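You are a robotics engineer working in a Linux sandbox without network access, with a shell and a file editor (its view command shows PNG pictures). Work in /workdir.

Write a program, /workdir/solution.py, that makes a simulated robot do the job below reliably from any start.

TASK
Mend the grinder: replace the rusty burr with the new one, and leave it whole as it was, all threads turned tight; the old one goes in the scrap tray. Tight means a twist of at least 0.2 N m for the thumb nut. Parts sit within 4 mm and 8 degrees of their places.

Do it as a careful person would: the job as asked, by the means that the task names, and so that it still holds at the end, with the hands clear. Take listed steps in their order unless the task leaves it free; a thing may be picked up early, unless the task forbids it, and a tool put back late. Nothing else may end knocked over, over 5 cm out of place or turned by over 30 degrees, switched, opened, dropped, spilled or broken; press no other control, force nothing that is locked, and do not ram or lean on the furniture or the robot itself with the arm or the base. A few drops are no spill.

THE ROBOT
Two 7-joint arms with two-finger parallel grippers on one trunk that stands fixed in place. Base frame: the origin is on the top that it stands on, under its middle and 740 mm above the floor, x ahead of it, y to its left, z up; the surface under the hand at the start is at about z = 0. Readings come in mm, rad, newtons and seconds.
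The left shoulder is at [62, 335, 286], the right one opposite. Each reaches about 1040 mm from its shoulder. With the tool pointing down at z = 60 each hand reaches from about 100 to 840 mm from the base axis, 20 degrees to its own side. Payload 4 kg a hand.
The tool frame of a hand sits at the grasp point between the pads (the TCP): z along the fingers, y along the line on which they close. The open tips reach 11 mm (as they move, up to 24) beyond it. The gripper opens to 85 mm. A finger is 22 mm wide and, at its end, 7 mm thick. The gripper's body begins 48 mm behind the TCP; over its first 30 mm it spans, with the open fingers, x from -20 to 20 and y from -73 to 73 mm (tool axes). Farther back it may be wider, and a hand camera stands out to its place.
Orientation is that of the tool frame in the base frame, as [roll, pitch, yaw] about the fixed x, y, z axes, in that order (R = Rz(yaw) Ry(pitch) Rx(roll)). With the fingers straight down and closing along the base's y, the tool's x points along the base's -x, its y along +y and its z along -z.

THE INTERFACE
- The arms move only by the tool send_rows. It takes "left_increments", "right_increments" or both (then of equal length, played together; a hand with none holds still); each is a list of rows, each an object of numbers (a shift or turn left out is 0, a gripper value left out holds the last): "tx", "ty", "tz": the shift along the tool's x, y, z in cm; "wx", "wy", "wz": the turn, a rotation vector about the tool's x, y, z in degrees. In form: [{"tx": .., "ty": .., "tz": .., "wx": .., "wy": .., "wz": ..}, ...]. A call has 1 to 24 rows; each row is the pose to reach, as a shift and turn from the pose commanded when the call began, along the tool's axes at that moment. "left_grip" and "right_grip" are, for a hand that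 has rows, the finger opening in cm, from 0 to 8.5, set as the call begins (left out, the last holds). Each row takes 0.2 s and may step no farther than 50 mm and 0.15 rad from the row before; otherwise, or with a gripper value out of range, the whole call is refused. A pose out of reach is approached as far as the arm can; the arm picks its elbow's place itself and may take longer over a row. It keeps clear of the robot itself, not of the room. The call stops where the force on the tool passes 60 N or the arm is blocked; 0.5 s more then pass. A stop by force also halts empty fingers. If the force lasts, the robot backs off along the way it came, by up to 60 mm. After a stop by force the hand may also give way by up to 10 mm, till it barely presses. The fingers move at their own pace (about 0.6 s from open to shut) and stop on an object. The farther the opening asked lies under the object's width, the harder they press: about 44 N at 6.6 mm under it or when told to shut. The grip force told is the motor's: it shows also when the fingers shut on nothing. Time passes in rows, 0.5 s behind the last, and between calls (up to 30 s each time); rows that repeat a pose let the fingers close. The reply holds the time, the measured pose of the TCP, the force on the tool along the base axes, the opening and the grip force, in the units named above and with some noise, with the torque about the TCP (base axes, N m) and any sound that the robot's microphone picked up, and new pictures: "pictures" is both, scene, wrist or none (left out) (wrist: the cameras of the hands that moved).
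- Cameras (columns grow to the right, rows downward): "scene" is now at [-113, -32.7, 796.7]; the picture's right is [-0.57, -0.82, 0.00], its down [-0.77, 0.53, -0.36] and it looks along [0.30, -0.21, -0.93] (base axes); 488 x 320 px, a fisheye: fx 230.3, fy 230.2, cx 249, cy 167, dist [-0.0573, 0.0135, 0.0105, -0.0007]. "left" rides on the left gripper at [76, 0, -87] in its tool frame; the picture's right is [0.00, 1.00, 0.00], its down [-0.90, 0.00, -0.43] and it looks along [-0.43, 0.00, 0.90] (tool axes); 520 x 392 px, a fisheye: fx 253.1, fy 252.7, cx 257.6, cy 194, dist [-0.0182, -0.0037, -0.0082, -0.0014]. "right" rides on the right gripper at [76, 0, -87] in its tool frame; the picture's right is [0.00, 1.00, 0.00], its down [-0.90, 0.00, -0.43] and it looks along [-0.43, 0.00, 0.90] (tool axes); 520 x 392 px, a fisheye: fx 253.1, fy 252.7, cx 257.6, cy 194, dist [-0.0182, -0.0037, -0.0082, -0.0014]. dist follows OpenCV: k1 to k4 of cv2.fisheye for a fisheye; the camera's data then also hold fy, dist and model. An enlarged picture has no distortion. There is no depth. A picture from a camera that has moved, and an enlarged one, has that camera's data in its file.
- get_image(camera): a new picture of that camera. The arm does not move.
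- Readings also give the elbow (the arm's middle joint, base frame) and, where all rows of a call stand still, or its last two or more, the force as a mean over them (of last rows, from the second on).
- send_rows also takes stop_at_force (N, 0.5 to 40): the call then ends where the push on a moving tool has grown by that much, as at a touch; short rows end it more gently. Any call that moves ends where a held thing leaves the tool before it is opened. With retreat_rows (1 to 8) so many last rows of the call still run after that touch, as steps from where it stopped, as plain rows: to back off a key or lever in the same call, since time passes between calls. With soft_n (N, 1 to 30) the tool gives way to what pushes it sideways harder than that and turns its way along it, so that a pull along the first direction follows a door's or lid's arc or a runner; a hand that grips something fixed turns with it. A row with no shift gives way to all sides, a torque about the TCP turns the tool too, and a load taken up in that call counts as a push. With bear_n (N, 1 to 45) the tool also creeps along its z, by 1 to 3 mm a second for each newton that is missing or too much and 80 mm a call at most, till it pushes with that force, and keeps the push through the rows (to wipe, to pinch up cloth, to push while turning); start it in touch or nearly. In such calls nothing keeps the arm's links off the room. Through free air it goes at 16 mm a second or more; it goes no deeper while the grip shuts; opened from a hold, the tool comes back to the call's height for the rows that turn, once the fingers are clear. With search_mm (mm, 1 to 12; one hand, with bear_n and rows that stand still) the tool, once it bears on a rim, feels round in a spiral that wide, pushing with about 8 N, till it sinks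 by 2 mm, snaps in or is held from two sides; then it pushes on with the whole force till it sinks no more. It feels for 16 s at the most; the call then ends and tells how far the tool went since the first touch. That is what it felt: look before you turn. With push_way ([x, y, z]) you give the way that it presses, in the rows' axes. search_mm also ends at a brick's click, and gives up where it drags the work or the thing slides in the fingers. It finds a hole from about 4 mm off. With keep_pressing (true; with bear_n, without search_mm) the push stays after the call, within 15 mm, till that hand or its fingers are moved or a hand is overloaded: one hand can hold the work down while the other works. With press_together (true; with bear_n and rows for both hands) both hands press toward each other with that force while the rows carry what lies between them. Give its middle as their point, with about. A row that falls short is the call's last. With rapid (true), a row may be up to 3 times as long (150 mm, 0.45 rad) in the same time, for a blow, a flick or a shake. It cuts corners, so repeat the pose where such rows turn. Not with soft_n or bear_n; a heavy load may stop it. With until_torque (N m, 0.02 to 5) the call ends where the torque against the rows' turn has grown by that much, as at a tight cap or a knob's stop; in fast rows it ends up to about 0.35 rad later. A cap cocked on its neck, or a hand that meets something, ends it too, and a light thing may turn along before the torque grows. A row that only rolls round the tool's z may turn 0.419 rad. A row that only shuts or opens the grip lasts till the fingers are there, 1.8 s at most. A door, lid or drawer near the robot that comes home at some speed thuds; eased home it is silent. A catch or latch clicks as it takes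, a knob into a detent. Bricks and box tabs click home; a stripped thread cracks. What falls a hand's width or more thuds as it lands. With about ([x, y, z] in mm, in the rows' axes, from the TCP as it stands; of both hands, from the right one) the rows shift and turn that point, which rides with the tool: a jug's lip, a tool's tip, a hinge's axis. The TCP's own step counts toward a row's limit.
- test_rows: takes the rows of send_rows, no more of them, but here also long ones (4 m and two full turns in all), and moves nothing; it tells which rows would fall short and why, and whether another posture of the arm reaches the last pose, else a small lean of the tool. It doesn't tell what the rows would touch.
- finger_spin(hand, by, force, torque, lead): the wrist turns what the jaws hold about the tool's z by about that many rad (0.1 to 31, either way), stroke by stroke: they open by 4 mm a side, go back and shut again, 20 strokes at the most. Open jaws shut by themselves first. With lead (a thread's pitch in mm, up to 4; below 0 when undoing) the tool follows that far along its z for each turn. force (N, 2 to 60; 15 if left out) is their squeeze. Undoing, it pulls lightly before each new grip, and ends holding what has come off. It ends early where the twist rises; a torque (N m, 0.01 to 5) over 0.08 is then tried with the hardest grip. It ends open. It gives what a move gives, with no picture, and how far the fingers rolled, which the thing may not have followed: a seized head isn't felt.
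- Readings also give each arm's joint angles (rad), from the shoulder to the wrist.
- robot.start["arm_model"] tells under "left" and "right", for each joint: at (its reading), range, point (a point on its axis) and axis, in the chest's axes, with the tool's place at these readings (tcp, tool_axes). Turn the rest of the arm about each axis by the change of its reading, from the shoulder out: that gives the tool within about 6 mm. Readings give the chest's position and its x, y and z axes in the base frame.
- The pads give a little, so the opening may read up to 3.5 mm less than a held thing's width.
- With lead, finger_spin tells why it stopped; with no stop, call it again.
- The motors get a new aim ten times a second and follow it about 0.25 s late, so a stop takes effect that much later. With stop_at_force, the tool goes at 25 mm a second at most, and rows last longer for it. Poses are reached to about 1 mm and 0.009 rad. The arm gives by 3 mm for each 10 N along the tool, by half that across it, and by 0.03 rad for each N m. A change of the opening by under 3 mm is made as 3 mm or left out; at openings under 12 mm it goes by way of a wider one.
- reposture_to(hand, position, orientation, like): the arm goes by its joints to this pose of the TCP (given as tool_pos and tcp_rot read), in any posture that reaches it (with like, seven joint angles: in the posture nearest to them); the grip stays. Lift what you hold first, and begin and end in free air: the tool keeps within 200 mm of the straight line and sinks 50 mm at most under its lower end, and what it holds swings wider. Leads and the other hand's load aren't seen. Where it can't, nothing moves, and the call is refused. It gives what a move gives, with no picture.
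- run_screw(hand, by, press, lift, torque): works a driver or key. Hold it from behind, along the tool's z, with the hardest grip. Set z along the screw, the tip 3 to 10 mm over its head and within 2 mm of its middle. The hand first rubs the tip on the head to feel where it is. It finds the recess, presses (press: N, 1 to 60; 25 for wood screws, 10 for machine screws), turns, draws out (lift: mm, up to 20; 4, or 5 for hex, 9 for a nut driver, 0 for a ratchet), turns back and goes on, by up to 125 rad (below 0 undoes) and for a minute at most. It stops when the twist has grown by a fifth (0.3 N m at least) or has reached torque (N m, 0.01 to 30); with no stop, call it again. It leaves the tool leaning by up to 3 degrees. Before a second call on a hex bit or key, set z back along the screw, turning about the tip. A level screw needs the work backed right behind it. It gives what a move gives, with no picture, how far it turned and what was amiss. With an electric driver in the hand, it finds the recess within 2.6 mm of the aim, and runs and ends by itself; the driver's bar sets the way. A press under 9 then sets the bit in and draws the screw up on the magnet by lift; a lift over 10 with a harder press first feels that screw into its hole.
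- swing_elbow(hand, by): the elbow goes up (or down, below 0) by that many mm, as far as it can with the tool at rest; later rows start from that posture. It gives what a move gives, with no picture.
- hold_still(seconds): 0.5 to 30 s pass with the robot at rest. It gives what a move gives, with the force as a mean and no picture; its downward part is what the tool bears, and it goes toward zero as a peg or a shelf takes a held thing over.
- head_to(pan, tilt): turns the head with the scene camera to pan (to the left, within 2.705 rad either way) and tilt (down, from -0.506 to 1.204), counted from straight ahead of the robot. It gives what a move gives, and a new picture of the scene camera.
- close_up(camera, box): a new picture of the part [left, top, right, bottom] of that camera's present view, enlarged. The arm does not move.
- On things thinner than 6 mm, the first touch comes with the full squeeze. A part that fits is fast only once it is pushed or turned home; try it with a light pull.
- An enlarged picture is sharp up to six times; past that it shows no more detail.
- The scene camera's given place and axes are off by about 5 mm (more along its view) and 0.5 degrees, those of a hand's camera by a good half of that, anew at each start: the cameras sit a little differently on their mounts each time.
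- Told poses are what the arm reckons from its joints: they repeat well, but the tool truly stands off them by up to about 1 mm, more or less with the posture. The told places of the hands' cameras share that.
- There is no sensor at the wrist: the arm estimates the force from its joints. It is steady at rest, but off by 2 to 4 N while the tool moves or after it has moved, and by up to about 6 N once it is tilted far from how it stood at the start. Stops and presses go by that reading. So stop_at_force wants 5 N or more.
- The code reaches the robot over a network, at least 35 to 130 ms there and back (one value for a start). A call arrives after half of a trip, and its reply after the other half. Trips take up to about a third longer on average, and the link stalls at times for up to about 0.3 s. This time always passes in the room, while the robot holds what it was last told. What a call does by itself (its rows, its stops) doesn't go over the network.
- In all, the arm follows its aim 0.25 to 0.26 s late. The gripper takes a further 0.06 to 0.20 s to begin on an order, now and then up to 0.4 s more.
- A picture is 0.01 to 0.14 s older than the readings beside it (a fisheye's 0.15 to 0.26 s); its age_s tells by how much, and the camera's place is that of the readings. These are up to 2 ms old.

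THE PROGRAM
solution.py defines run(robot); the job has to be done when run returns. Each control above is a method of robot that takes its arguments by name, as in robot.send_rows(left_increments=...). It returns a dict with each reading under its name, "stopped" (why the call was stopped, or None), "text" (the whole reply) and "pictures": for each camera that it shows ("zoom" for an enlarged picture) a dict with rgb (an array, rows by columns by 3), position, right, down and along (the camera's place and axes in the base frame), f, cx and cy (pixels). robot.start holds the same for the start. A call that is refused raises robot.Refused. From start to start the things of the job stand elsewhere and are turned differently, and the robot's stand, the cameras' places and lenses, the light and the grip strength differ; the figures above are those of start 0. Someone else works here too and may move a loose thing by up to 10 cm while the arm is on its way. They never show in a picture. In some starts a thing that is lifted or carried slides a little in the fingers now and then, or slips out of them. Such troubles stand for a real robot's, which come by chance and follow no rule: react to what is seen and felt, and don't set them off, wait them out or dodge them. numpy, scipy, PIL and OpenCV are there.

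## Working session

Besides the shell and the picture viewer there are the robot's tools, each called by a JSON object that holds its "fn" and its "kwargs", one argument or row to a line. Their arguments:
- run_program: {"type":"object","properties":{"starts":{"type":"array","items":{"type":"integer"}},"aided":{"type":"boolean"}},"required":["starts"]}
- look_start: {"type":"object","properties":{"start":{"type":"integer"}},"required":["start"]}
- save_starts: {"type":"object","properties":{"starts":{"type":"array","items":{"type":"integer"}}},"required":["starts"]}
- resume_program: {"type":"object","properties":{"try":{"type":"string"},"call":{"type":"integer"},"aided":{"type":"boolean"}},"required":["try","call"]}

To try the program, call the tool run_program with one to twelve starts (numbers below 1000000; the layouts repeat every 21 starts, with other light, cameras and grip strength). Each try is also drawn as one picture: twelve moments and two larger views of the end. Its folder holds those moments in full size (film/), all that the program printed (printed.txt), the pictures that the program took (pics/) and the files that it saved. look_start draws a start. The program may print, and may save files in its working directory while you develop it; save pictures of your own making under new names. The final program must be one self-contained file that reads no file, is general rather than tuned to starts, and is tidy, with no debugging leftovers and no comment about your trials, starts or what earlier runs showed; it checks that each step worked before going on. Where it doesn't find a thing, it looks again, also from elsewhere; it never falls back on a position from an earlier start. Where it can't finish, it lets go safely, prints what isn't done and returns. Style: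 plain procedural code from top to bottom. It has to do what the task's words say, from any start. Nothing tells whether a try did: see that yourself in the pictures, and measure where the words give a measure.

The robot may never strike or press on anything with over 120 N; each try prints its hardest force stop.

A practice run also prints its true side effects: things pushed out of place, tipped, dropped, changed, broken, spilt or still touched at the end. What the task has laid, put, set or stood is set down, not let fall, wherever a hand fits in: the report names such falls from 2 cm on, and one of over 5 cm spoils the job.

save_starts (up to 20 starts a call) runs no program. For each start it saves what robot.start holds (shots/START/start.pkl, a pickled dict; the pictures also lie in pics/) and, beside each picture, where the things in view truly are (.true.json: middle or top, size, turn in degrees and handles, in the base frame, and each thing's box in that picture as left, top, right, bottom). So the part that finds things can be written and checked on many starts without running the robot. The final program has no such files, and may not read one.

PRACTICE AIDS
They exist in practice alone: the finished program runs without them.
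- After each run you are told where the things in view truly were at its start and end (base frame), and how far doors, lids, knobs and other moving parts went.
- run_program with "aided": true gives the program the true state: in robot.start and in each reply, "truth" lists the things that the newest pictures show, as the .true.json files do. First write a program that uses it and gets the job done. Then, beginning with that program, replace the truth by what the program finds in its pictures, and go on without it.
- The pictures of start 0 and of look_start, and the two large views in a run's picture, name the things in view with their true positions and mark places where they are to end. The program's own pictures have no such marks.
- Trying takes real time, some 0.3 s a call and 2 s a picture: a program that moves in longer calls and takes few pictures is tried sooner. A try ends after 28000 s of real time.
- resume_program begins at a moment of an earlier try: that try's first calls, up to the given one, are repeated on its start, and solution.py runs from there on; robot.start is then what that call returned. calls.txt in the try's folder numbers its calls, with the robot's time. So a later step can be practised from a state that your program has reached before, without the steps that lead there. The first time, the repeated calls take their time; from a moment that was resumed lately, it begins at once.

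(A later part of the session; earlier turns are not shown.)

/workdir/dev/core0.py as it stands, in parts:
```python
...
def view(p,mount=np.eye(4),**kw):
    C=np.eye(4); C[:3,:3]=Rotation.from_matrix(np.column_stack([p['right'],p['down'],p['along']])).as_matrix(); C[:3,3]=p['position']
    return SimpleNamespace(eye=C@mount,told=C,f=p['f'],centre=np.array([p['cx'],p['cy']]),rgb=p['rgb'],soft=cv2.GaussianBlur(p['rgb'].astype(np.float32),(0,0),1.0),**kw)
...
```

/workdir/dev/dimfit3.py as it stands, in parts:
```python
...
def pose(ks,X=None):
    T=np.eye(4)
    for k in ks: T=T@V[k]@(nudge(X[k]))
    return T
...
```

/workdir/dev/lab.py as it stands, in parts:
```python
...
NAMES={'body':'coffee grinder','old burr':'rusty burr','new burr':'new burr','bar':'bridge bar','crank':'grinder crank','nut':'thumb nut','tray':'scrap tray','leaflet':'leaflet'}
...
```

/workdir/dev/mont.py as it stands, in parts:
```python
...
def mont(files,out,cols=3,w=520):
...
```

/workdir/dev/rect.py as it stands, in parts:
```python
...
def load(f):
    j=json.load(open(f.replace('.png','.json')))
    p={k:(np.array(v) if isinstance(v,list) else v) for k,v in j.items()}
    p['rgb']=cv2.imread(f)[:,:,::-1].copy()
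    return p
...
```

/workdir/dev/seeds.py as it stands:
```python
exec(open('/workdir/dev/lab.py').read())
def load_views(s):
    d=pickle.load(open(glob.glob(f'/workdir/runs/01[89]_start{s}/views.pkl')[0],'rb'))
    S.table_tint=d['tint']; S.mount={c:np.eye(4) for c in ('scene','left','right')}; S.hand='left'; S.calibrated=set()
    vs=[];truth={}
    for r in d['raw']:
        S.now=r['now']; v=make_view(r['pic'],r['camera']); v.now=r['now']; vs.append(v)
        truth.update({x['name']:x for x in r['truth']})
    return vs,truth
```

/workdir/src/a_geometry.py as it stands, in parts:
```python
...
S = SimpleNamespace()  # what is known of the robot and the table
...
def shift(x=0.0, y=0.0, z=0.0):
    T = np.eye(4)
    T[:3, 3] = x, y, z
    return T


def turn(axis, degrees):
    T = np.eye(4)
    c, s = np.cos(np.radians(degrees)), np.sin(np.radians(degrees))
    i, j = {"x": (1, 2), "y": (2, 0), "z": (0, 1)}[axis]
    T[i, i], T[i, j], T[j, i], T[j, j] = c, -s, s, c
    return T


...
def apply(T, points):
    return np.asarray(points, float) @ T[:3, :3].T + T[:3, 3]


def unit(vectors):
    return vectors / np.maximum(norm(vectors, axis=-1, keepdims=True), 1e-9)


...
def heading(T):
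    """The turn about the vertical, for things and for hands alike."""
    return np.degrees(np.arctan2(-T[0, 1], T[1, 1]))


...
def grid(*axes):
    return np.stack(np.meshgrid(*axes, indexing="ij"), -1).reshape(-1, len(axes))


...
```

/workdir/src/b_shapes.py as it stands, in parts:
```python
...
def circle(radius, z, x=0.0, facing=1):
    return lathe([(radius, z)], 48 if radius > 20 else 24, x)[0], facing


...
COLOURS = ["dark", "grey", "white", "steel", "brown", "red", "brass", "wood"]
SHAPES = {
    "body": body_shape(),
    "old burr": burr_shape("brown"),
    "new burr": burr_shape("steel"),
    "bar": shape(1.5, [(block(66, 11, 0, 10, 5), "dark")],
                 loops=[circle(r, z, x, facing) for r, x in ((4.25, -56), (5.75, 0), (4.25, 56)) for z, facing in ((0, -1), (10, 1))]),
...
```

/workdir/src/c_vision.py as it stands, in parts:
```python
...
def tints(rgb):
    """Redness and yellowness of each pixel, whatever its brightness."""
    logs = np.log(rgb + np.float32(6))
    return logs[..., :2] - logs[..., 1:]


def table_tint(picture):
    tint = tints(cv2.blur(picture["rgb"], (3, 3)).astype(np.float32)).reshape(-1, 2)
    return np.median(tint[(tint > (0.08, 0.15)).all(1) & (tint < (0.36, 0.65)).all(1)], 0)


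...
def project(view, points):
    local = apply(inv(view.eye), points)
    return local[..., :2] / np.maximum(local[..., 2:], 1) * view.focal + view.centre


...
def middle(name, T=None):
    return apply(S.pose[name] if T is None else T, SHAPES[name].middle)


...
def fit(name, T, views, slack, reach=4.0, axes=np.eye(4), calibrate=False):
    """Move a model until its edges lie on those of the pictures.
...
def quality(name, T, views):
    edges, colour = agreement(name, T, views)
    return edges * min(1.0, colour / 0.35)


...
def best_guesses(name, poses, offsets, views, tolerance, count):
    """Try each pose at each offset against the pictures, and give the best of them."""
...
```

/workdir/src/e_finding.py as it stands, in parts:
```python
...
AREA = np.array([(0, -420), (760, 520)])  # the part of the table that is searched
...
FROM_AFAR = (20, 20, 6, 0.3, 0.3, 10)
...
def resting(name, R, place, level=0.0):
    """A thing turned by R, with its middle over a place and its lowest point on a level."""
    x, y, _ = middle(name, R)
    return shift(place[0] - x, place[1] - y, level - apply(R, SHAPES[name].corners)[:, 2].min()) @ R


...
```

View /tmp/a.png

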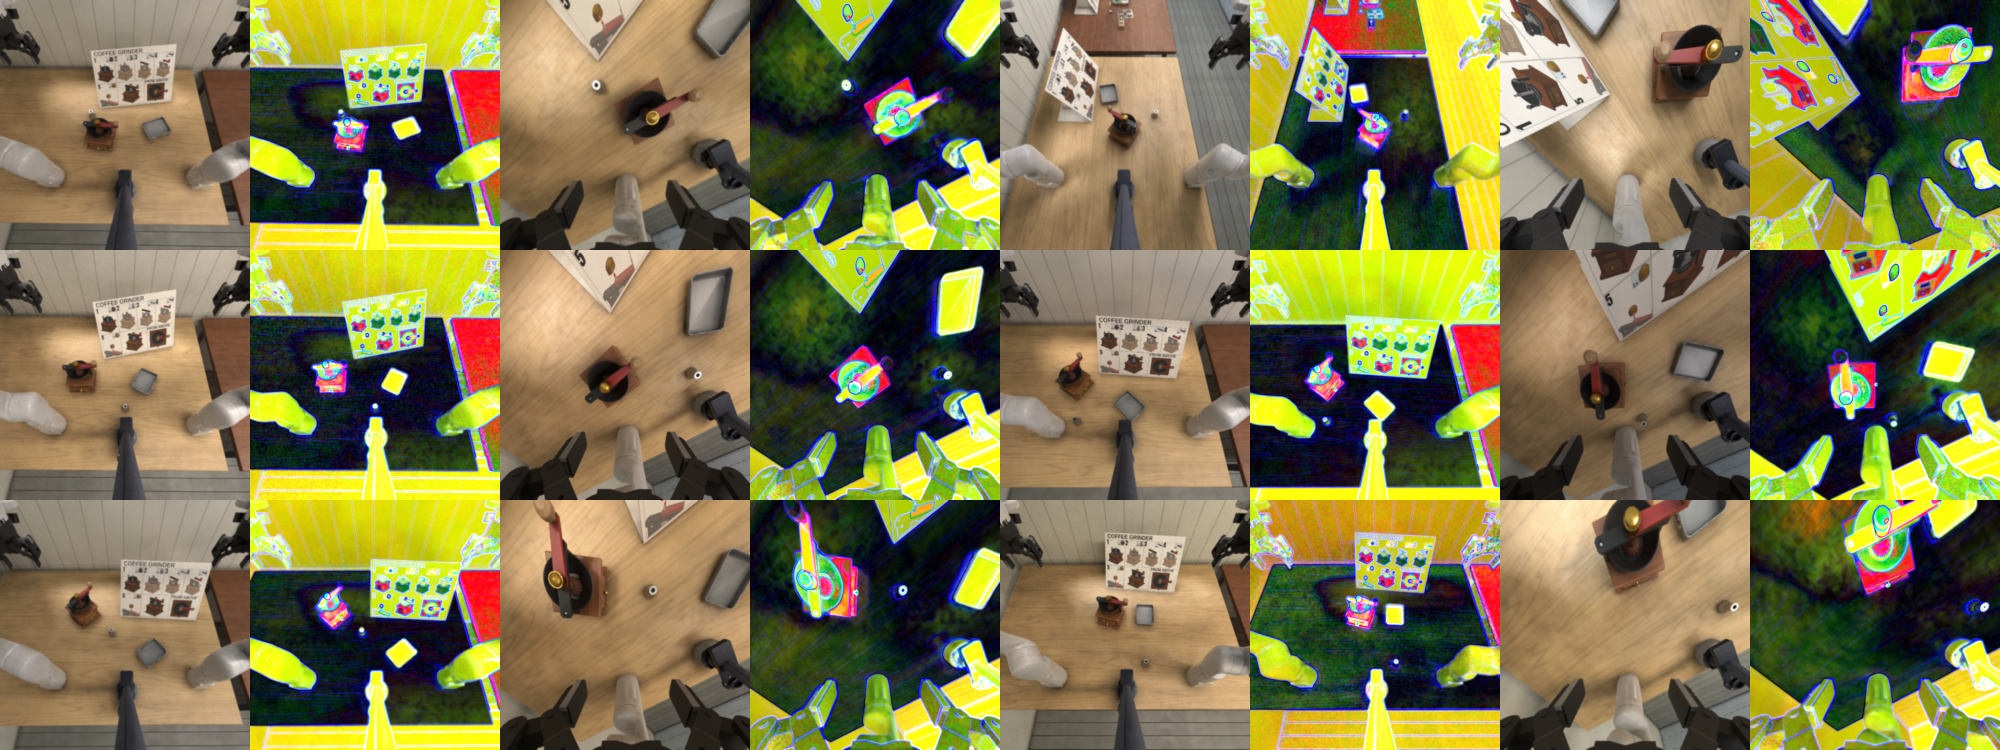

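```bash
cd /workdir && cat > dev/t4.py <<'EOF'
exec(open('/workdir/dev/seeds.py').read())
SIGN={'body':'brown','tray':'grey','leaflet':'print','new burr':'foreign'}
def maps(v):
    red, yellow = (tints(v.image) - S.table_tint[v.camera]).transpose(2, 0, 1)
    light=np.log(v.image[...,1]+6)
    g=np.hypot(cv2.Sobel(light,-1,1,0),cv2.Sobel(light,-1,0,1))/8
    bare=((abs(red)<0.12)&(abs(yellow)<0.17)&(g<0.03)).astype(np.float32)
    bare=cv2.morphologyEx(bare,cv2.MORPH_OPEN,np.ones((5,5)))
    m={c:v.colours[i] for i,c in enumerate(COLOURS)}
    m['foreign']=1-bare; m['print']=cv2.dilate((g>0.08).astype(np.float32),np.ones((3,3)))*m['grey']
    return m
def blobs2(name,view,count,k=2.0):
    model,step=SHAPES[name],4
    m=maps(view)
    likeness=m[SIGN[name]].copy(); foreign=m['foreign'].copy()
    for other,T in S.pose.items():
        pixels = np.clip(project(view, apply(T, SHAPES[other].corners)), -2000, 2000)
        for im in (likeness,foreign): cv2.fillConvexPoly(im, cv2.convexHull(pixels.astype(np.int32)), 0)
    xs, ys = (np.arange(low, high, step) for low, high in AREA.T)
    places = grid(xs, ys, [model.middle[2]]).reshape(len(xs), len(ys), 3)
    P=project(view, places).astype(np.float32)
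    L=cv2.remap(likeness,P,None,cv2.INTER_LINEAR); F=cv2.remap(foreign,P,None,cv2.INTER_LINEAR,borderValue=1)
    width = np.sort(np.ptp(model.corners, axis=0))[1] / step
    response = cv2.GaussianBlur(L, (0, 0), width / 3)/(0.2+cv2.GaussianBlur(F, (0, 0), width*k))
    if name=='leaflet': response = cv2.GaussianBlur(L, (0, 0), width / 3)
    found=[]
    while len(found) < count and response.max() > 0.01:
        found.append((places[np.unravel_index(response.argmax(), response.shape)],response.max()))
        response[norm(places - found[-1][0], axis=2) < model.radius + 10] = 0
    return found
for s in range(21,42):
    vs,t=load_views(s); line=f'{s}'
    for vi,v in enumerate(vs):
        S.pose={}; S.now=v.now
        for name in ('leaflet','body','tray','new burr'):
            if NAMES[name] not in t: continue
            c=np.array(t[NAMES[name]]['centre']); u=project(v,c)
            if (u>10).all() and (u<v.size-10).all() and (vi==0 or name!='leaflet'):
                f=blobs2(name,v,8,1.0); d=[norm(p[:2]-c[:2]) for p,_ in f]; i=int(np.argmin(d))
                lim={'leaflet':110,'body':55,'tray':45,'new burr':22}[name]
                line+=f" {name[:1]}{i if d[i]<lim else 'X'}:{d[i]:3.0f}"+(f"({f[i][1]:.1f})" if name=='new burr' else '')
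            S.pose[name]=resting(name,turn('z',t[NAMES[name]]['yaw']),c)
        line+=' |'
    print(line)
EOF
python3 dev/t4.py
```

```text
21 l2: 74 b0: 35 t0:  8 n1:  7(1.7) | b0: 41 t2: 25 n0:  2(1.8) | bX: 61 t0:  4 n3:  7(1.4) |
22 l1: 87 bX: 63 t0: 20 n0: 22(1.8) | b0: 46 | b0: 48 t0:  6 n0: 11(2.1) |
23 lX:130 b0: 39 t0: 23 n7:  6(1.5) | b0: 47 t2: 25 n0:  7(2.0) | bX: 68 t0:  6 n0:  9(1.9) |
24 l2:104 b0: 43 t0:  6 nX: 25(1.7) | b0: 49 t0:  7 n0:  4(1.9) | bX: 66 t0:  2 n0: 11(1.9) |
25 lX:138 b0: 38 t0: 12 n0:  6(1.7) | b0: 35 t1: 25 n0: 12(1.9) | bX: 65 t0: 10 n0: 17(1.9) |
26 lX:118 b0: 51 t0: 21 n6: 14(1.5) | b0: 31 n0:  9(1.8) | bX: 67 t0: 12 n0: 20(1.5) |
27 lX:126 bX: 62 t0:  9 n2: 13(1.7) | b0: 44 n0: 10(2.1) | bX: 64 t0:  4 nX: 25(1.7) |
28 l2: 69 b0: 36 t0: 23 n6: 12(1.5) | b0: 28 t1: 16 n2: 22(1.6) | bX: 67 t0:  4 nX: 28(1.6) |
29 lX:138 b0: 55 t0:  5 nX:147(1.5) | b0: 43 t1: 14 n1:  4(1.5) | bX: 60 t0:  4 n0: 14(1.6) |
30 lX:135 b0: 45 t1: 13 nX:225(1.5) | b0: 30 t0:  7 n2:  9(1.5) | bX: 64 t0:  3 nX: 24(1.3) |
31 l1:106 b0: 40 t0:  8 n0:  2(1.8) | b0: 38 t1: 17 n0:  7(1.9) | bX: 60 t0:  5 nX: 22(1.6) |
32 lX:142 b0: 52 t0:  5 n1: 19(1.7) | b0: 30 t0:  1 n0:  8(1.9) | b0: 51 t0:  8 n0: 10(1.9) |
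33 lX:126 bX: 68 t0:  8 n0: 18(1.8) | b0: 45 t1:  9 n0:  3(1.9) | bX: 61 t0:  6 n0:  8(1.7) |
34 lX:121 b0: 52 t0:  6 nX: 37(1.6) | b0: 51 t0:  6 n0:  1(2.0) | b0: 37 t0:  8 n0:  8(1.8) |
35 l1: 97 b0: 33 t0: 15 n2:  9(1.6) | b0: 25 n0:  9(2.0) | bX: 70 t0: 17 n0: 10(1.9) |
36 l1:103 b0: 49 t0:  9 nX:139(1.5) | b0: 37 t0:  7 n0:  4(1.8) | bX: 65 t0:  3 n0: 11(1.6) |
37 l2:108 b0: 46 t1: 13 n2: 14(1.6) | bX: 63 n0:  4(2.0) | bX: 66 t0: 15 n0: 12(1.8) |
38 l0:108 bX: 56 t0: 13 nX: 23(1.8) | b0: 33 n1:  4(1.8) | bX: 57 t0:  1 n0: 13(1.9) |
39 lX:119 b0: 50 t0: 15 n3:  9(1.6) | b0: 43 nX: 26(1.6) | b0: 34 t0:  6 n5: 18(1.4) |
40 lX:125 b0: 53 t0: 18 n0: 10(1.8) | b0: 44 t3: 27 nX: 28(1.3) | bX: 56 t0:  8 n0: 14(1.9) |
41 lX:122 b0: 53 t0:  4 n0: 16(1.7) | b0: 28 nX:104(1.3) | bX: 58 t0:  9 n0: 14(1.9) |
```

```bash
cd /workdir && cat > dev/t4.py <<'EOF'
exec(open('/workdir/dev/seeds.py').read())
SIGN={'body':'foreign','tray':'grey','leaflet':'print','new burr':'foreign'}
def maps(v):
    red, yellow = (tints(v.image) - S.table_tint[v.camera]).transpose(2, 0, 1)
    light=np.log(v.image[...,1]+6)
    g=np.hypot(cv2.Sobel(light,-1,1,0),cv2.Sobel(light,-1,0,1))/8
    bare=((abs(red)<0.12)&(abs(yellow)<0.17)&(g<0.035)).astype(np.float32)
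    bare=cv2.morphologyEx(bare,cv2.MORPH_OPEN,np.ones((5,5)))
    m={c:v.colours[i] for i,c in enumerate(COLOURS)}
    m['foreign']=1-bare; m['print']=(g>0.05).astype(np.float32)
    return m
def blobs2(name,view,count,k=1.5,big=0.7):
    model,step=SHAPES[name],4
    m=maps(view)
    likeness=m[SIGN[name]].copy(); foreign=m['foreign'].copy()
    if name=='body': likeness=np.maximum(m['brown'],(view.image[...,1]<35)*np.float32(1))
    for other,T in S.pose.items():
        pixels = np.clip(project(view, apply(T, SHAPES[other].corners)), -2000, 2000)
        hull=cv2.convexHull(pixels.astype(np.int32))
        for im in (likeness,foreign): cv2.fillConvexPoly(im, hull, 0); cv2.polylines(im,[hull],True,0,7)
    xs, ys = (np.arange(low, high, step) for low, high in AREA.T)
    places = grid(xs, ys, [model.middle[2]]).reshape(len(xs), len(ys), 3)
    P=project(view, places).astype(np.float32)
    L=cv2.remap(likeness,P,None,cv2.INTER_LINEAR); F=cv2.remap(foreign,P,None,cv2.INTER_LINEAR,borderValue=0.3)
    width = np.sort(np.ptp(model.corners, axis=0))[1] / step
    response = cv2.GaussianBlur(L, (0, 0), width / 3)-k*cv2.GaussianBlur(F, (0, 0), width*big)
    if name=='leaflet': response = cv2.GaussianBlur(L, (0, 0), width / 3)
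    found=[]
    while len(found) < count:
        found.append((places[np.unravel_index(response.argmax(), response.shape)],response.max()))
        response[norm(places - found[-1][0], axis=2) < model.radius + 10] = -9
    return found
for s in range(21,42):
    vs,t=load_views(s); line=f'{s}'
    for vi,v in enumerate(vs):
        S.pose={}; S.now=v.now
        for name in ('leaflet','body','tray','new burr'):
            if NAMES[name] not in t: continue
            c=np.array(t[NAMES[name]]['centre']); u=project(v,c)
            if (u>10).all() and (u<v.size-10).all() and (vi==0 or name!='leaflet'):
                f=blobs2(name,v,8,1.5 if name=='new burr' else 1.0); d=[norm(p[:2]-c[:2]) for p,_ in f]; i=int(np.argmin(d))
                lim={'leaflet':110,'body':55,'tray':45,'new burr':22}[name]
                line+=f" {name[:1]}{i if d[i]<lim else 'X'}:{d[i]:3.0f}"+(f"({f[i][1]:.2f})" if name=='new burr' else '')
            S.pose[name]=resting(name,turn('z',t[NAMES[name]]['yaw']),c)
            if name=='body': S.pose['crank']=S.pose[name]@shift(z=153); S.pose['nut']=S.pose[name]@shift(z=162)
        line+=' |'
    print(line)
EOF
python3 dev/t4.py
```

```text
21 l1: 70 b0: 17 t0: 11 n0:  6(0.25) | b0: 20 t1: 18 n0:  2(0.28) | b0: 37 t0:  7 n0: 13(0.16) |
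22 l1:101 b0: 45 t0: 17 n3: 17(0.17) | b0: 18 | b0: 33 t0: 11 n0: 11(0.26) |
23 l0: 71 b0: 19 t0: 23 n0: 15(0.21) | b0: 28 t0: 24 n0:  3(0.25) | bX: 65 t0:  9 n1:  8(0.26) |
24 l1: 97 b0: 23 t0: 10 nX: 33(0.21) | b0: 21 t0: 13 n0:  7(0.24) | bX: 60 t0:  6 n0:  4(0.25) |
25 l0: 64 b0: 21 t0: 12 n1: 16(0.18) | b0: 20 t0: 16 n0:  9(0.22) | b0: 38 t0:  6 n0: 21(0.23) |
26 l0: 77 b0: 29 t0: 23 n3: 11(0.16) | b0: 14 n0: 17(0.17) | b0: 49 t0: 15 n0: 20(0.17) |
27 l0: 80 b0: 48 t0: 12 n0: 10(0.24) | b0: 25 n0: 13(0.30) | b0: 36 t0:  2 nX: 22(0.17) |
28 l1: 79 b0: 17 t0: 23 n4: 12(0.18) | b0: 10 t0:  5 n1: 13(0.15) | b0: 46 t0:  7 nX: 36(0.18) |
29 lX:120 b0: 29 t0:  5 nX:145(0.18) | b0:  7 t0:  6 n0:  9(0.17) | b0: 27 t0:  4 n0: 19(0.19) |
30 lX:132 b0: 15 t0: 13 n0: 14(0.20) | b0:  9 t0:  5 n1:  9(0.17) | b0: 47 t0:  3 nX: 29(0.13) |
31 l1: 55 b0: 23 t1:  8 n1:  2(0.26) | b0:  6 t0: 10 n0: 13(0.25) | b1: 37 t0:  3 nX: 23(0.17) |
32 lX:115 b0: 31 t0:  5 n2: 18(0.18) | b0: 13 t0:  3 n0:  3(0.24) | b1: 29 t0: 12 n0: 10(0.24) |
33 l0:105 b0: 50 t0:  8 n0: 18(0.24) | b0: 21 t0:  4 n0:  4(0.24) | b0: 40 t0:  1 n0:  5(0.19) |
34 l0: 65 b0: 24 t0:  6 nX: 33(0.16) | b0: 14 t0:  5 n0:  4(0.30) | b0: 17 t0:  2 n0: 11(0.20) |
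35 l1: 67 b0: 11 t0: 13 n2:  9(0.20) | b0: 17 n0:  3(0.25) | b0: 45 t1: 20 n0:  5(0.22) |
36 l1: 63 b0: 29 t0:  9 nX: 27(0.14) | b0: 14 t0:  5 n0:  8(0.30) | b0: 35 t0:  4 n0: 12(0.22) |
37 l1: 37 b0: 26 t1: 13 n3: 12(0.19) | b0: 30 n0:  6(0.28) | b0: 47 t1: 18 n0:  8(0.22) |
38 l0: 67 b0: 37 t0:  9 n0: 19(0.26) | b0:  2 n0:  3(0.23) | b0: 32 t0:  1 n0: 17(0.25) |
39 l0: 79 b0: 25 t1: 22 n4:  6(0.17) | b0: 22 n1: 22(0.16) | b0: 14 t0:  6 n4: 18(0.13) |
40 l1: 53 b0: 31 t0: 18 n0: 10(0.25) | b0: 20 t1: 24 nX: 30(0.19) | b0: 17 t0:  8 n0: 19(0.22) |
41 l1: 81 b0: 32 t0:  3 n6: 14(0.18) | b0:  8 n4:  9(0.09) | b0: 22 t1:  8 n0:  5(0.24) |
```

```bash
cd /workdir && python3 - <<'EOF'
src=open('/workdir/dev/t4.py').read().split('for s in range')[0]
exec(src)
ims=[]
for s,vi in ((29,0),(24,0),(36,0),(41,0),(28,2),(41,1)):
    vs,t=load_views(s); v=vs[vi]; m=maps(v)
    u=project(v,np.array(t['new burr']['centre'])).astype(int)
    im=np.clip(v.image[...,::-1],0,255).astype(np.uint8); f=(np.dstack([m['foreign']]*3)*255).astype(np.uint8)
    for x in (im,f):
        cv2.circle(x,tuple(map(int,u)),2,(0,255,0),-1)
        x=cv2.copyMakeBorder(x,70,70,70,70,cv2.BORDER_CONSTANT)
        ims.append(x[u[1]:u[1]+140,u[0]:u[0]+140])
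mont(ims,'/tmp/a.png',6,280)
EOF
```

```text
(no output)
```

View /tmp/a.png

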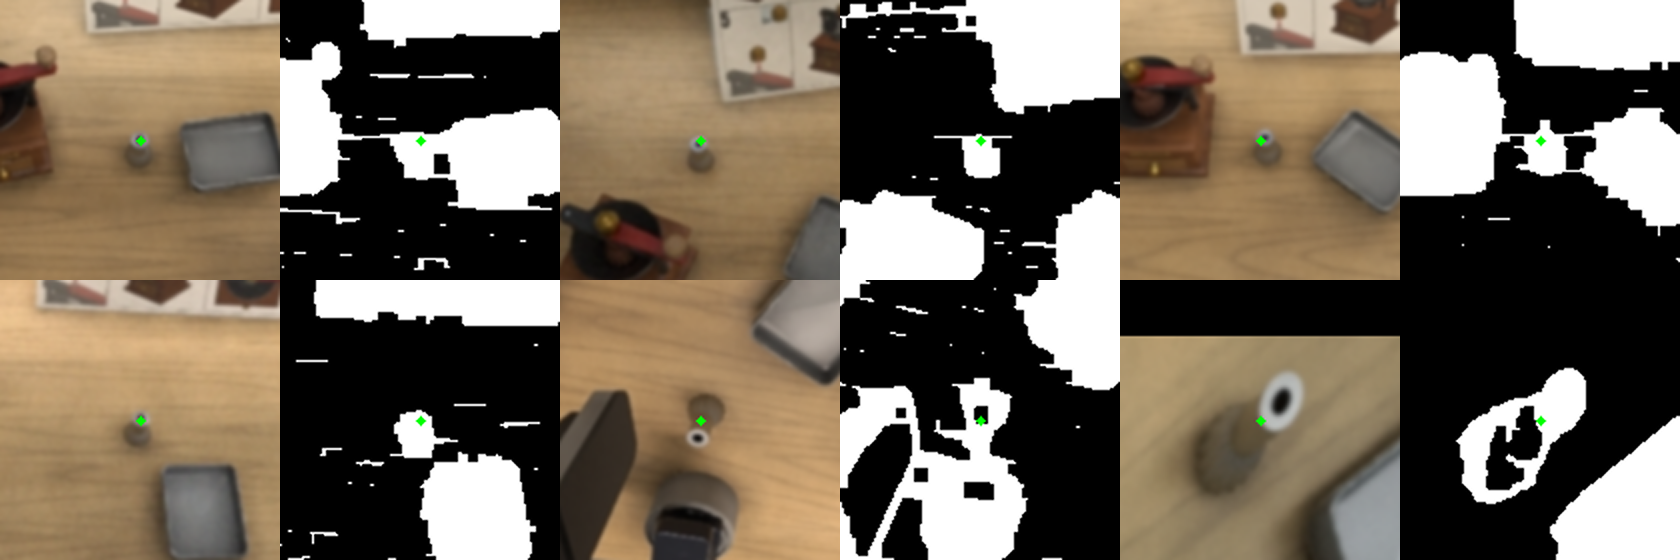

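```bash
cd /workdir && python3 - <<'EOF'
src=open('/workdir/dev/t4.py').read().split('for s in range')[0]
exec(src)
data={s:load_views(s) for s in range(21,42)}
def mk(gt,dk,close):
    def maps(v):
        m={}
        red, yellow = (tints(v.image) - v.tint).transpose(2, 0, 1)
        light=np.log(v.image[...,1]+6)
        g=np.hypot(cv2.Sobel(light,-1,1,0),cv2.Sobel(light,-1,0,1))/8
        dark=v.image[...,1]<dk*cv2.medianBlur(v.image[...,1].astype(np.uint8),51)
        f=((abs(red)>0.12)|(abs(yellow)>0.17)|(g>gt)|dark).astype(np.float32)
        if close: f=cv2.morphologyEx(f,cv2.MORPH_CLOSE,np.ones((close,close)))
        m['foreign']=f
        return m
    return maps
for s in data:
    d=pickle.load(open(glob.glob(f'/workdir/runs/01[89]_start{s}/views.pkl')[0],'rb'))
    for v in data[s][0]: v.tint=d['tint'][v.camera]
for par in ((0.07,0,0),(0.07,0.7,0),(0.07,0.8,0),(9,0.75,0),(0.1,0.7,0)):
  maps=mk(*par)
  for k,big in ((1.5,0.7),(2.5,1.0)):
    out=[[],[],[]]
    for s,(vs,t) in data.items():
        S.pose={n:resting(n,turn('z',t[NAMES[n]]['yaw']),t[NAMES[n]]['centre']) for n in('leaflet','body','tray') if NAMES[n] in t}
        S.pose['crank']=S.pose['body']@shift(z=153); S.pose['nut']=S.pose['body']@shift(z=162)
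        c=np.array(t['new burr']['centre'])
        for vi,v in enumerate(vs):
            u=project(v,c)
            if (u>10).all() and (u<v.size-10).all():
                f=blobs2('new burr',v,10,k,big); d=[norm(p[:2]-c[:2]) for p,_ in f]; i=int(np.argmin(d))
                out[vi].append(str(i) if d[i]<32 else 'X')
    print(par,k,big,' '.join(''.join(o) for o in out))
EOF
```

```text
(0.07, 0, 0) 1.5 0.7 000000000000000000000 00000000200000000020 001002000020000000100
(0.07, 0, 0) 2.5 1.0 000000020100000000000 000000002000000000X2 00100X010XX0000000100
(0.07, 0.7, 0) 1.5 0.7 000000001000000000000 00000000200000000000 001000000000000000200
(0.07, 0.7, 0) 2.5 1.0 000001020000000000000 0000000020000000000X 001000000200000000100
(0.07, 0.8, 0) 1.5 0.7 000000000100000000000 00000000000000000001 000000000000000000000
(0.07, 0.8, 0) 2.5 1.0 000001000100000000000 00000000200000000002 000000000200000000000
(9, 0.75, 0) 1.5 0.7 000000000000000000000 00000000100000000000 001000000000000000000
(9, 0.75, 0) 2.5 1.0 000001000100000000000 00000000100000000002 001000000010000000000
(0.1, 0.7, 0) 1.5 0.7 000000001000000000000 00000000200000000000 001000000000000000100
(0.1, 0.7, 0) 2.5 1.0 000001010000000000000 0000000020000000000X 001000000100000000100
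```

```bash
cd /workdir && cat > dev/t4.py <<'EOF'
exec(open('/workdir/dev/seeds.py').read())
SIGN={'body':'brown','tray':'grey','leaflet':'print','new burr':'foreign'}
def maps(v):
    m={c:v.colours[i] for i,c in enumerate(COLOURS)}
    red, yellow = (tints(v.image) - S.table_tint[v.camera]).transpose(2, 0, 1)
    light=v.image[...,1]
    shade=light/ (cv2.medianBlur(light.astype(np.uint8),51)+1.0)
    m['foreign']=((abs(red)>0.12)|(abs(yellow)>0.17)|(shade<0.75)).astype(np.float32)
    m['print']=(abs(light-cv2.blur(light,(7,7)))>0.1*light+2).astype(np.float32)
    m['brown']=np.maximum(m['brown'],(shade<0.4)*(1-m['grey'])).astype(np.float32) if DK else m['brown']
    return m
def blobs2(name,view,count,k=1.5,big=0.7):
    model,step=SHAPES[name],4
    likeness=maps(view)[SIGN[name]].copy()
    for other,T in S.pose.items():
        pixels = np.clip(project(view, apply(T, SHAPES[other].corners)), -2000, 2000)
        hull=cv2.convexHull(pixels.astype(np.int32))
        cv2.fillConvexPoly(likeness, hull, 0); cv2.polylines(likeness,[hull],True,0,7)
    xs, ys = (np.arange(low, high, step) for low, high in AREA.T)
    places = grid(xs, ys, [model.middle[2]]).reshape(len(xs), len(ys), 3)
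    P=project(view, places).astype(np.float32)
    L=cv2.remap(likeness,P,None,cv2.INTER_LINEAR)
    width = np.sort(np.ptp(model.corners, axis=0))[1] / step
    response = cv2.GaussianBlur(L, (0, 0), width / 3)-k*cv2.GaussianBlur(L, (0, 0), width*big)
    found=[]
    while len(found) < count:
        found.append((places[np.unravel_index(response.argmax(), response.shape)],response.max()))
        response[norm(places - found[-1][0], axis=2) < model.radius + 10] = -9
    return found
for DK in (0,):
 for k in (1.5,1.2):
  out={}
  for s in range(21,42):
    vs,t=load_views(s)
    for vi,v in enumerate(vs):
        S.pose={}; S.now=v.now
        for name in ('body','leaflet','tray','new burr'):
            if NAMES[name] not in t: continue
            c=np.array(t[NAMES[name]]['centre']); u=project(v,c)
            if (u>10).all() and (u<v.size-10).all() and (vi==0 or name!='leaflet'):
                f=blobs2(name,v,8,k); d=[norm(p[:2]-c[:2]) for p,_ in f]; i=int(np.argmin(d))
                out.setdefault((name,vi>0),[]).append((i,d[i],f[i][1]))
            S.pose[name]=resting(name,turn('z',t[NAMES[name]]['yaw']),c)
            if name=='body': S.pose['crank']=S.pose[name]@shift(z=153); S.pose['nut']=S.pose[name]@shift(z=162)
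  for key,o in out.items():
    o=np.array(o); print(DK,k,key,''.join(str(int(x)) for x in o[:,0]),np.sort(o[:,1])[::-1][:5].round(),o[:,2].min().round(3))
EOF
python3 dev/t4.py
```

```text
0 1.5 ('body', False) 000000000000000000000 [68. 62. 61. 61. 60.] 0.189
0 1.5 ('leaflet', False) 000133321204501111103 [142. 138. 137. 135. 128.] -0.009
0 1.5 ('tray', False) 000000000000000000000 [15. 15. 15. 14. 14.] 0.287
0 1.5 ('new burr', False) 000000000000000000000 [25. 23. 22. 19. 18.] 0.256
0 1.5 ('body', True) 000000000000000000000000000000000000000000 [66. 63. 62. 60. 58.] 0.081
0 1.5 ('tray', True) 0100000000000000000000000000000001 [21. 20. 16. 16. 13.] 0.265
0 1.5 ('new burr', True) 00001000000000000100000000000000000000000 [20. 18. 18. 16. 16.] 0.173
0 1.2 ('body', False) 000000000000000000000 [68. 62. 61. 61. 60.] 0.235
0 1.2 ('leaflet', False) 000112211102100210002 [140. 137. 130. 128. 121.] 0.042
0 1.2 ('tray', False) 000000000000000000000 [15. 15. 15. 14. 14.] 0.397
0 1.2 ('new burr', False) 000000000000000000000 [25. 22. 21. 19. 18.] 0.34
0 1.2 ('body', True) 000000000000000000000000000000000000000000 [66. 63. 62. 60. 58.] 0.098
0 1.2 ('tray', True) 0000000000000000000000000000000000 [21. 20. 16. 16. 13.] 0.359
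0 1.2 ('new burr', True) 03001000000000000100100000000000000000010 [20. 18. 18. 16. 16.] 0.225
```

```bash
cd /workdir && python3 - <<'EOF'
exec(open('/workdir/dev/seeds.py').read())
ims=[]
for s in range(21,42):
    vs,t=load_views(s); v=vs[0]; S.pose={}; S.seated=set(); S.now=v.now
    red, yellow = (tints(v.image) - S.table_tint[v.camera]).transpose(2, 0, 1)
    v.colours[2]=(abs(red)>0.12)|(abs(yellow)>0.17)
    t0=time.time()
    poses=[resting('leaflet',turn('z',a),p) for p in grid(range(300,760,130),range(-330,450,130)) for a in range(0,360,8)]
    poses=[T for T in poses if unit(v.eye[:2,3]-T[:2,3])@T[:2,1]<-0.2]
    span=np.arange(-65,66,10)
    g=best_guesses('leaflet',poses,grid(span,span,[0]),[v],9,6)
    fits=[fit('leaflet',T,[v],FROM_AFAR,25) for T in g]; q=[quality('leaflet',T,[v]) for T in fits]; T=fits[np.argmax(q)]
    tr=t.get('leaflet')
    print(s,len(poses),np.round(q,2),np.round(middle('leaflet',T)-tr['centre']) if tr else middle('leaflet',T),round(heading(T)-(tr['yaw'] if tr else 0)),round(time.time()-t0,1))
EOF
```

```text
21 471 [0.78 0.78 0.78 0.78 0.78 0.78] [-2. -2. 11.] 0 1.4
22 471 [0.79 0.78 0.42 0.4  0.79 0.42] [-6. 10. 11.] 1 1.5
23 471 [0.81 0.81 0.81 0.81 0.81 0.81] [-0. -7. 15.] 1 1.5
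24 471 [0.81 0.81 0.81 0.81 0.48 0.81] [-14.   6.  -3.] 1 1.5
25 471 [0.81 0.81 0.81 0.81 0.81 0.81] [2. 3. 8.] 0 1.5
26 471 [0.83 0.83 0.83 0.83 0.83 0.83] [ 2. -9. 10.] 0 1.5
27 471 [0.82 0.82 0.82 0.82 0.82 0.82] [ 3. -9. -4.] 0 1.5
28 471 [0.83 0.83 0.83 0.83 0.54 0.54] [10. -4. 11.] 0 1.6
29 471 [0.83 0.83 0.83 0.83 0.53 0.83] [-7.  4. -2.] 1 1.6
30 471 [0.76 0.76 0.76 0.5  0.39 0.39] [3. 1. 9.] 0 1.4
31 471 [0.69 0.69 0.69 0.69 0.69 0.69] [4. 3. 3.] 0 1.5
32 471 [0.76 0.76 0.76 0.76 0.55 0.76] [-9. -1.  5.] 0 1.5
33 471 [0.74 0.74 0.74 0.74 0.74 0.45] [-5. -1.  5.] 1 1.5
34 471 [0.77 0.77 0.77 0.77 0.77 0.77] [-8.  0.  8.] 1 1.5
35 471 [0.79 0.79 0.79 0.79 0.79 0.79] [8. 4. 3.] -2 1.4
36 471 [0.77 0.77 0.77 0.5  0.31 0.47] [-2. -6. -4.] 1 1.4
37 471 [0.72 0.72 0.72 0.72 0.72 0.72] [-2. 12.  1.] 0 1.4
38 471 [0.8 0.8 0.8 0.8 0.8 0.8] [-10.   3.  -6.] 0 1.2
39 471 [0.82 0.82 0.82 0.81 0.82 0.54] [ 5. -6.  3.] 0 1.3
40 471 [0.82 0.82 0.82 0.82 0.82 0.82] [11.  8.  5.] 1 1.4
41 471 [0.8 0.8 0.8 0.8 0.8 0.8] [-6.  5. -4.] 1 1.4
```

```bash
cd /workdir && grep -n -A14 -B3 "left the tool" runs/016_start2/log.txt | cut -c1-250; grep -h "see_held() ->" runs/01[56]_*/log.txt | awk '{print $5,$6,$7,$8,$9,$10,$11,$12}' | tr '\n' ';' | cut -c1-3000
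```

```text
58- 209.4 #144    plan(crank,table) -> table lean 0 twist -28 grip [1.0, 0.0, 25.2]
59- 214.3 #148      fit body left[147, 148] q=0.70 e=0.70 c=0.73 [205.1, 109.3, -0.0] h-86 t0.0 [true d[4.1, 0.3, -0.0] h-85 t0]
60- 214.3 #149      fit crank left[149] q=0.78 e=0.78 c=0.99 [205.3, 109.6, 152.6] h-86 t0.2 [true d[0.3, -0.3, -0.8] h-85 t0]
61: 221.6 #153      * send_rows [204.9, 109.9, 193.4] F [-0.2, 0.7, -0.2] w 5.5 ['stopped in row 6 (left hand): the held thing left the tool; the commanded pose is now the measured one']
62- 221.6 #153      lose(crank) -> [205.0, 110.0, 168.0]
63- 221.6 #153    pick(crank) -> False w=5.5
64- 221.6 #153    search(crank)
65- 224.8 #155      search_grinder(crank)
66- 226.8 #159        fit body left[158, 159] q=0.60 e=0.60 c=0.60 [205.6, 109.4, -0.0] h-86 t0.0 [true d[4.6, 0.4, -0.0] h-85 t0]
67- 226.8 #160        fit crank left[160] q=0.76 e=0.76 c=0.99 [205.7, 109.4, 153.3] h-86 t0.8 [true d[0.5, -0.4, 0.1] h-85 t0]
68- 226.8 #162    plan(crank,table) -> table lean 1 twist -28 grip [1.0, 0.0, 25.2]
69- 231.2 #166      fit body left[165, 166] q=0.72 e=0.72 c=0.73 [205.4, 109.3, -0.0] h-86 t0.0 [true d[4.5, 0.3, -0.0] h-85 t0]
70- 231.2 #167      fit crank left[167] q=0.78 e=0.78 c=0.99 [205.7, 109.6, 152.8] h-86 t0.4 [true d[0.6, -0.4, -0.6] h-85 t0]
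71- 239.0 #171      feel True aim [205.6, 108.6, 213.2] off [-0.38, -0.09, 0.9] F [-1.0, -0.3, -1.8]
72- 239.0 #171    pick(crank) -> True w=22.1
73- 239.0 #171    set_down(table)
74- 242.4 #174        fit crank left[174] held q=0.79 e=0.79 c=0.92 [339.5, 269.8, 44.8] h-45 t0.4 [true d[0.3, 0.1, 0.3] h-44 t1]
75- 242.4 #174      see_held() -> True in hand [-0.62, -0.1, 25.5] tilt 0.2
--
126- 347.4 #253      feel True aim [470.8, 339.6, 55.2] off [-0.43, -1.05, 0.2] F [-0.4, -1.4, -2.3]
127- 347.4 #253    pick(bar) -> True w=22.1
128- 347.4 #253    insert()
129: 349.5 #255      * send_rows [462.4, 317.9, 223.9] F [0.3, 1.2, 0.5] w 0.0 ['heard: thud', 'stopped in row 7 (left hand): the held thing left the tool; the commanded pose is now the measured one']
130- 349.5 #255      lose(bar) -> [463.0, 319.0, 199.0]
131- 349.5 #255    insert() -> False
132- 349.5 #255    search(bar)
133- 352.7 #257      search_grinder(bar)
134- 355.4 #261      fit bar left[261] q=0.53 e=0.53 c=0.79 [18.8, 297.0, 10.1] h-87 t90.0 [true d[-447.9, -40.0, 5.1] h-23 t0]
135- 355.4 #262      fit bar left[262] q=0.43 e=0.43 c=0.73 [351.4, -133.8, 16.4] h-158 t99.3 [true d[-115.7, -470.7, 10.6] h-23 t0]
136- 355.4 #263      fit bar left[263] q=0.82 e=0.82 c=0.91 [467.6, 332.6, 0.0] h156 t0.0 [true d[0.6, 0.6, 0.0] h-23 t0]
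137- 360.6 #266      fit bar left[266] q=0.81 e=0.81 c=0.91 [467.0, 332.3, -0.0] h-24 t0.0 [true d[0.0, 0.3, -0.0] h-23 t0]
138- 360.6 #268    plan(bar,shaft) -> shaft lean 0 twist -24 grip [0.0, 0.0, 25.2]
139- 364.4 #271      fit bar left[271] q=0.87 e=0.87 c=0.93 [467.4, 332.2, 0.0] h-24 t0.0 [true d[0.4, 0.2, 0.0] h-23 t0]
140- 371.9 #275      feel True aim [467.4, 332.2, 55.2] off [0.32, 0.02, 0.3] F [0.9, -0.2, -2.5]
141- 371.9 #275    pick(bar) -> True w=22.1
142- 371.9 #275    insert()
143- 376.4 #278        fit bar left[278] held q=0.79 e=0.79 c=0.95 [205.3, 110.4, 192.6] h-86 t0.2 [true d[0.3, 0.4, -0.4] h-86 t0]
True in hand [-1.57, 0.17, 29.03] tilt 0.7;True in hand [-0.3, -0.46, 25.29] tilt 0.2;True in hand [0.45, -0.59, 25.46] tilt 0.1;True in hand [0.86, 0.0, 54.78] tilt 0.8;True in hand [1.33, 0.2, 54.87] tilt 0.8;True in hand [0.81, 0.31, 54.61] tilt 0.5;True in hand [0.29, -0.65, 26.86] tilt 0.5;True in hand [0.02, -0.38, 26.61] tilt 0.7;True in hand [0.14, -0.61, 25.28] tilt 0.4;True in hand [-0.35, -0.58, 25.21] tilt 0.2;True in hand [-0.91, 0.1, 28.8] tilt 0.4;True in hand [-1.06, -0.05, 29.1] tilt 0.7;True in hand [0.58, 0.05, 27.56] tilt 0.4;True in hand [-2.54, -0.3, 25.18] tilt 0.2;True in hand [0.32, -0.17, 24.92] tilt 0.5;True in hand [-6.09, 0.2, 55.0] tilt 8.1;True in hand [-25.07, -0.25, 47.95] tilt 41.9;True in hand [-25.23, -0.21, 47.44] tilt 41.9;True in hand [-30.99, -0.14, 34.81] tilt 60.7;True in hand [-0.48, -0.47, 56.09] tilt 0.1;True in hand [-0.91, -0.0, 55.98] tilt 0.5;True in hand [-0.49, -0.05, 25.44] tilt 0.4;True in hand [-0.33, -0.31, 25.38] tilt 0.7;True in hand [-1.48, -0.43, 23.79] tilt 0.1;True in hand [-1.43, -0.24, 23.8] tilt 0.1;True in hand [0.58, 0.1, 25.34] tilt 0.4;True in hand [0.4, 0.13, 25.1] tilt 0.5;True in hand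 [-0.64, 0.07, 27.55] tilt 0.2;True in hand [-0.64, -0.14, 27.6] tilt 0.9;True in hand [0.44, -0.14, 26.0] tilt 0.8;True in hand [-0.5, 0.23, 54.88] tilt 0.3;True in hand [0.86, 0.12, 53.86] tilt 0.6;True in hand [0.73, 0.19, 53.88] tilt 0.4;True in hand [-0.14, 0.22, 25.36] tilt 0.3;True in hand [-0.4, 0.35, 24.82] tilt 0.3;True in hand [0.37, 0.32, 26.05] tilt 1.1;True in hand [0.33, 0.16, 25.5] tilt 1.0;True in hand [0.66, -0.13, 25.59] tilt 0.5;True in hand [1.02, -0.0, 24.95] tilt 0.7;True in hand [-0.61, 0.27, 26.55] tilt 0.3;True in hand [-0.37, 0.1, 26.49] tilt 0.4;True in hand [0.14, -0.2, 26.92] tilt 0.3;True in hand [-0.61, -0.39, 26.32] tilt 0.3;True in hand [0.21, -0.35, 24.56] tilt 0.2;True in hand [-23.12, -0.58, 45.89] tilt 42.0;True in hand [-23.61, -0.4, 45.16] tilt 42.5;True in hand [0.93, 0.22, 54.68] tilt 0.9;True in hand [24.18, 0.04, 49.9] tilt 45.4;True in hand [17.51, -0.29, 51.95] tilt 30.2;True in hand [17.0, -0.08, 52.24] tilt 29.8;True in hand [17.59, -0.15, 52.11] tilt 29.9;True in hand [17.39, -0.05, 52.48] tilt 29.8;True in hand [17.39, -0.01, 52.01] tilt 29.8;True in hand [16.35, 0.06, 52.35] tilt 28.4;True in hand [-2.31, -0.14, 25.17] tilt 0.7;True in hand [-1.84, -0.28, 25.09] tilt 0.8;True in hand [-2.23, -0.54, 24.45] tilt 0.5;True in hand [-1.97, -0.59, 23.81] tilt 0.6;True in hand [0.45, -0.52, 26.47] tilt 0.6;True in hand [0.42, -0.24, 26.48] tilt 0.6;True in hand [-0.71, -0.15, 26.03] tilt 0.2;True in hand [-0.62, -0.1, 25.5] tilt 0.2;True in hand [1.28, -0.3, 26.14] tilt 0.2;True in hand [-0.33, -0.36, 55.55] tilt 0.6;True in hand [-1.54, -0.55, 56.51] tilt 0.3;True in hand [-1.31, -0.53, 55.91] tilt 0.1;True in hand [-0.2, -0.19, 30.77] tilt 0.2;True in hand [0.11, -0.17, 30.21] tilt 0.1;True in hand [-3.53, -0.29, 25.59] tilt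 0.1;True in hand [-3.41, -0
```

```bash
cd /workdir && grep -B6 -A3 "steer(" runs/016_start1/log.txt | grep -v "send_rows" | cut -c1-170 | head -60
```

```text
 256.1 #176      see_held() -> True in hand [0.86, 0.12, 53.86] tilt 0.6
 256.1 #178      fit body left[177, 178] q=0.62 e=0.62 c=0.95 [289.7, -6.1, 0.0] h57 t0.0 [true d[-3.3, 0.9, 0.0] h57 t0]
 258.8 #179        feel True aim [289.7, -5.7, 232.9] off [0.46, -0.72, -0.16] F [0.8, -0.2, -1.2]
 259.5 #180        feel True aim [289.3, -5.0, 232.9] off [0.43, -0.25, -0.26] F [0.7, 0.5, -1.1]
 260.3 #181        feel True aim [289.3, -5.4, 232.9] off [0.39, 0.23, -0.36] F [1.0, 0.6, -1.1]
 261.1 #182        feel True aim [289.3, -5.9, 232.9] off [0.25, -0.29, 0.24] F [-0.3, 0.3, -1.5]
 261.1 #182      steer() -> err [-0.14, -0.52, 0.24] bias [-0.25, 0.29] ang 0.38
 269.8 #184      feel False aim [289.5, -5.4, 144.9] off [-0.29, -0.01, 2.94] F [-0.2, -1.1, 0.0]
 269.8 #185        fit new burr left[185] held q=0.61 e=0.61 c=1.00 [289.1, -5.7, 93.9] h7 t0.2 [true d[-0.9, 0.2, -0.1] h136 t0]
--
 313.6 #222      see_held() -> True in hand [-0.14, 0.22, 25.36] tilt 0.3
 313.6 #224      fit body left[223, 224] q=0.71 e=0.71 c=0.93 [289.7, -5.8, -0.0] h57 t0.0 [true d[-3.3, 1.2, -0.0] h57 t0]
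 316.1 #225        feel True aim [289.7, -6.0, 204.4] off [0.08, 0.66, -0.06] F [0.6, -0.4, 0.4]
 316.8 #226        feel True aim [289.6, -6.6, 204.4] off [0.26, 0.21, -0.46] F [1.3, 0.5, -1.0]
 317.6 #227        feel True aim [289.5, -6.2, 204.4] off [0.43, -0.23, -0.36] F [1.3, 0.5, -1.1]
 318.3 #228        feel True aim [289.3, -5.7, 204.4] off [0.61, 0.63, 0.04] F [1.4, -0.2, -0.6]
 318.3 #228      steer() -> err [0.18, 0.86, 0.04] bias [-0.61, -0.63] ang 0.33
 322.1 #229      feel True aim [289.1, -6.6, 165.4] off [0.89, 0.08, 2.75] F [-1.0, 2.3, 6.2]
 322.1 #230        fit bar left[230] held q=0.70 e=0.70 c=0.95 [289.9, -6.0, 143.3] h57 t0.2 [true d[-1.0, -0.0, 0.3] h57 t180]
 322.1 #230      see_held() -> True in hand [-0.4, 0.35, 24.82] tilt 0.3
--
 340.9 #247      see_held() -> True in hand [0.37, 0.32, 26.05] tilt 1.1
 340.9 #249      fit body left[248, 249] q=0.69 e=0.69 c=0.95 [289.7, -5.7, 0.0] h57 t0.0 [true d[-3.3, 1.3, 0.0] h57 t0]
 343.4 #250        feel True aim [290.4, -5.1, 205.0] off [0.42, 0.44, -0.64] F [-0.1, -0.3, -0.5]
 344.2 #251        feel True aim [290.0, -5.6, 205.0] off [-0.26, 0.59, -0.64] F [0.1, 0.4, -0.3]
 345.0 #252        feel True aim [290.6, -5.7, 205.0] off [0.16, 0.73, 0.16] F [-1.5, 0.5, -0.2]
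 345.8 #253        feel True aim [290.2, -5.9, 205.0] off [0.58, 0.68, -0.14] F [-2.1, 0.2, -0.5]
 345.8 #253      steer() -> err [0.42, -0.06, -0.14] bias [-0.58, -0.68] ang 0.31
 348.5 #254      feel False aim [289.8, -5.8, 176.0] off [0.81, 0.82, 9.66] F [0.2, 0.6, -0.4]
 348.5 #255        fit crank left[255] held q=0.68 e=0.68 c=0.87 [290.2, -5.7, 160.2] h57 t0.3 [true d[-1.0, 0.7, -0.3] h57 t1]
--
 352.0 #259      see_held() -> True in hand [0.66, -0.13, 25.59] tilt 0.5
 352.0 #261      fit body left[260, 261] q=0.70 e=0.70 c=0.96 [289.8, -5.9, -0.0] h57 t0.0 [true d[-3.2, 1.1, -0.0] h57 t0]
 354.5 #262        feel True aim [290.2, -5.1, 204.6] off [-0.83, -0.66, -0.48] F [-0.7, 1.6, -0.4]
 355.3 #263        feel True aim [291.1, -4.5, 204.6] off [-0.47, -0.32, 0.62] F [-0.4, 0.2, -1.3]
 356.1 #264        feel True aim [290.7, -4.8, 204.6] off [-0.2, 0.02, 0.52] F [-0.7, 0.2, -1.3]
 356.8 #265        feel True aim [290.4, -5.2, 204.6] off [0.26, -0.64, 0.22] F [0.3, -0.3, -1.1]
 356.8 #265      steer() -> err [0.47, -0.66, 0.22] bias [-0.26, 0.64] ang 0.53
 359.8 #266      feel True aim [290.0, -4.5, 175.6] off [0.33, 0.0, 1.82] F [1.1, 2.1, 3.3]
 359.8 #267        fit crank left[267] held q=0.70 e=0.70 c=0.88 [289.6, -5.5, 152.5] h57 t0.3 [true d[-0.8, -0.1, -0.8] h57 t0]
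 359.8 #267      see_held() -> True in hand [1.02, -0.0, 24.95] tilt 0.7
--
 378.7 #284      see_held() -> True in hand [-0.61, 0.27, 26.55] tilt 0.3
 378.7 #286      fit body left[285, 286] q=0.61 e=0.61 c=0.97 [289.5, -5.8, -0.0] h57 t0.0 [true d[-3.5, 1.2, -0.0] h57 t0]
 381.5 #287        feel True aim [290.2, -6.1, 205.5] off [-0.79, -0.05, -0.54] F [0.4, -0.1, -2.3]
 382.3 #288        feel True aim [291.0, -6.0, 205.5] off [-0.39, -0.39, -0.24] F [-0.4, 0.4, -1.3]
 383.0 #289        feel True aim [290.6, -5.7, 205.5] off [-0.18, -0.74, -0.34] F [-0.4, 0.5, -1.4]
 383.8 #290        feel True aim [290.4, -5.3, 205.5] off [0.02, -1.08, -0.34] F [-0.6, 0.5, -1.2]
 383.8 #290      steer() -> err [0.21, -0.35, -0.34] bias [-0.02, 1.08] ang 0.61
 385.9 #291      feel False aim [290.2, -5.0, 191.5] off [0.03, -1.33, 3.26] F [-1.4, 0.6, 0.9]
 385.9 #292        fit nut left[292] held q=0.78 e=0.78 c=0.94 [289.6, -6.1, 168.3] h58 t0.2 [true d[-0.3, -0.1, 0.8] h-63 t0]
```

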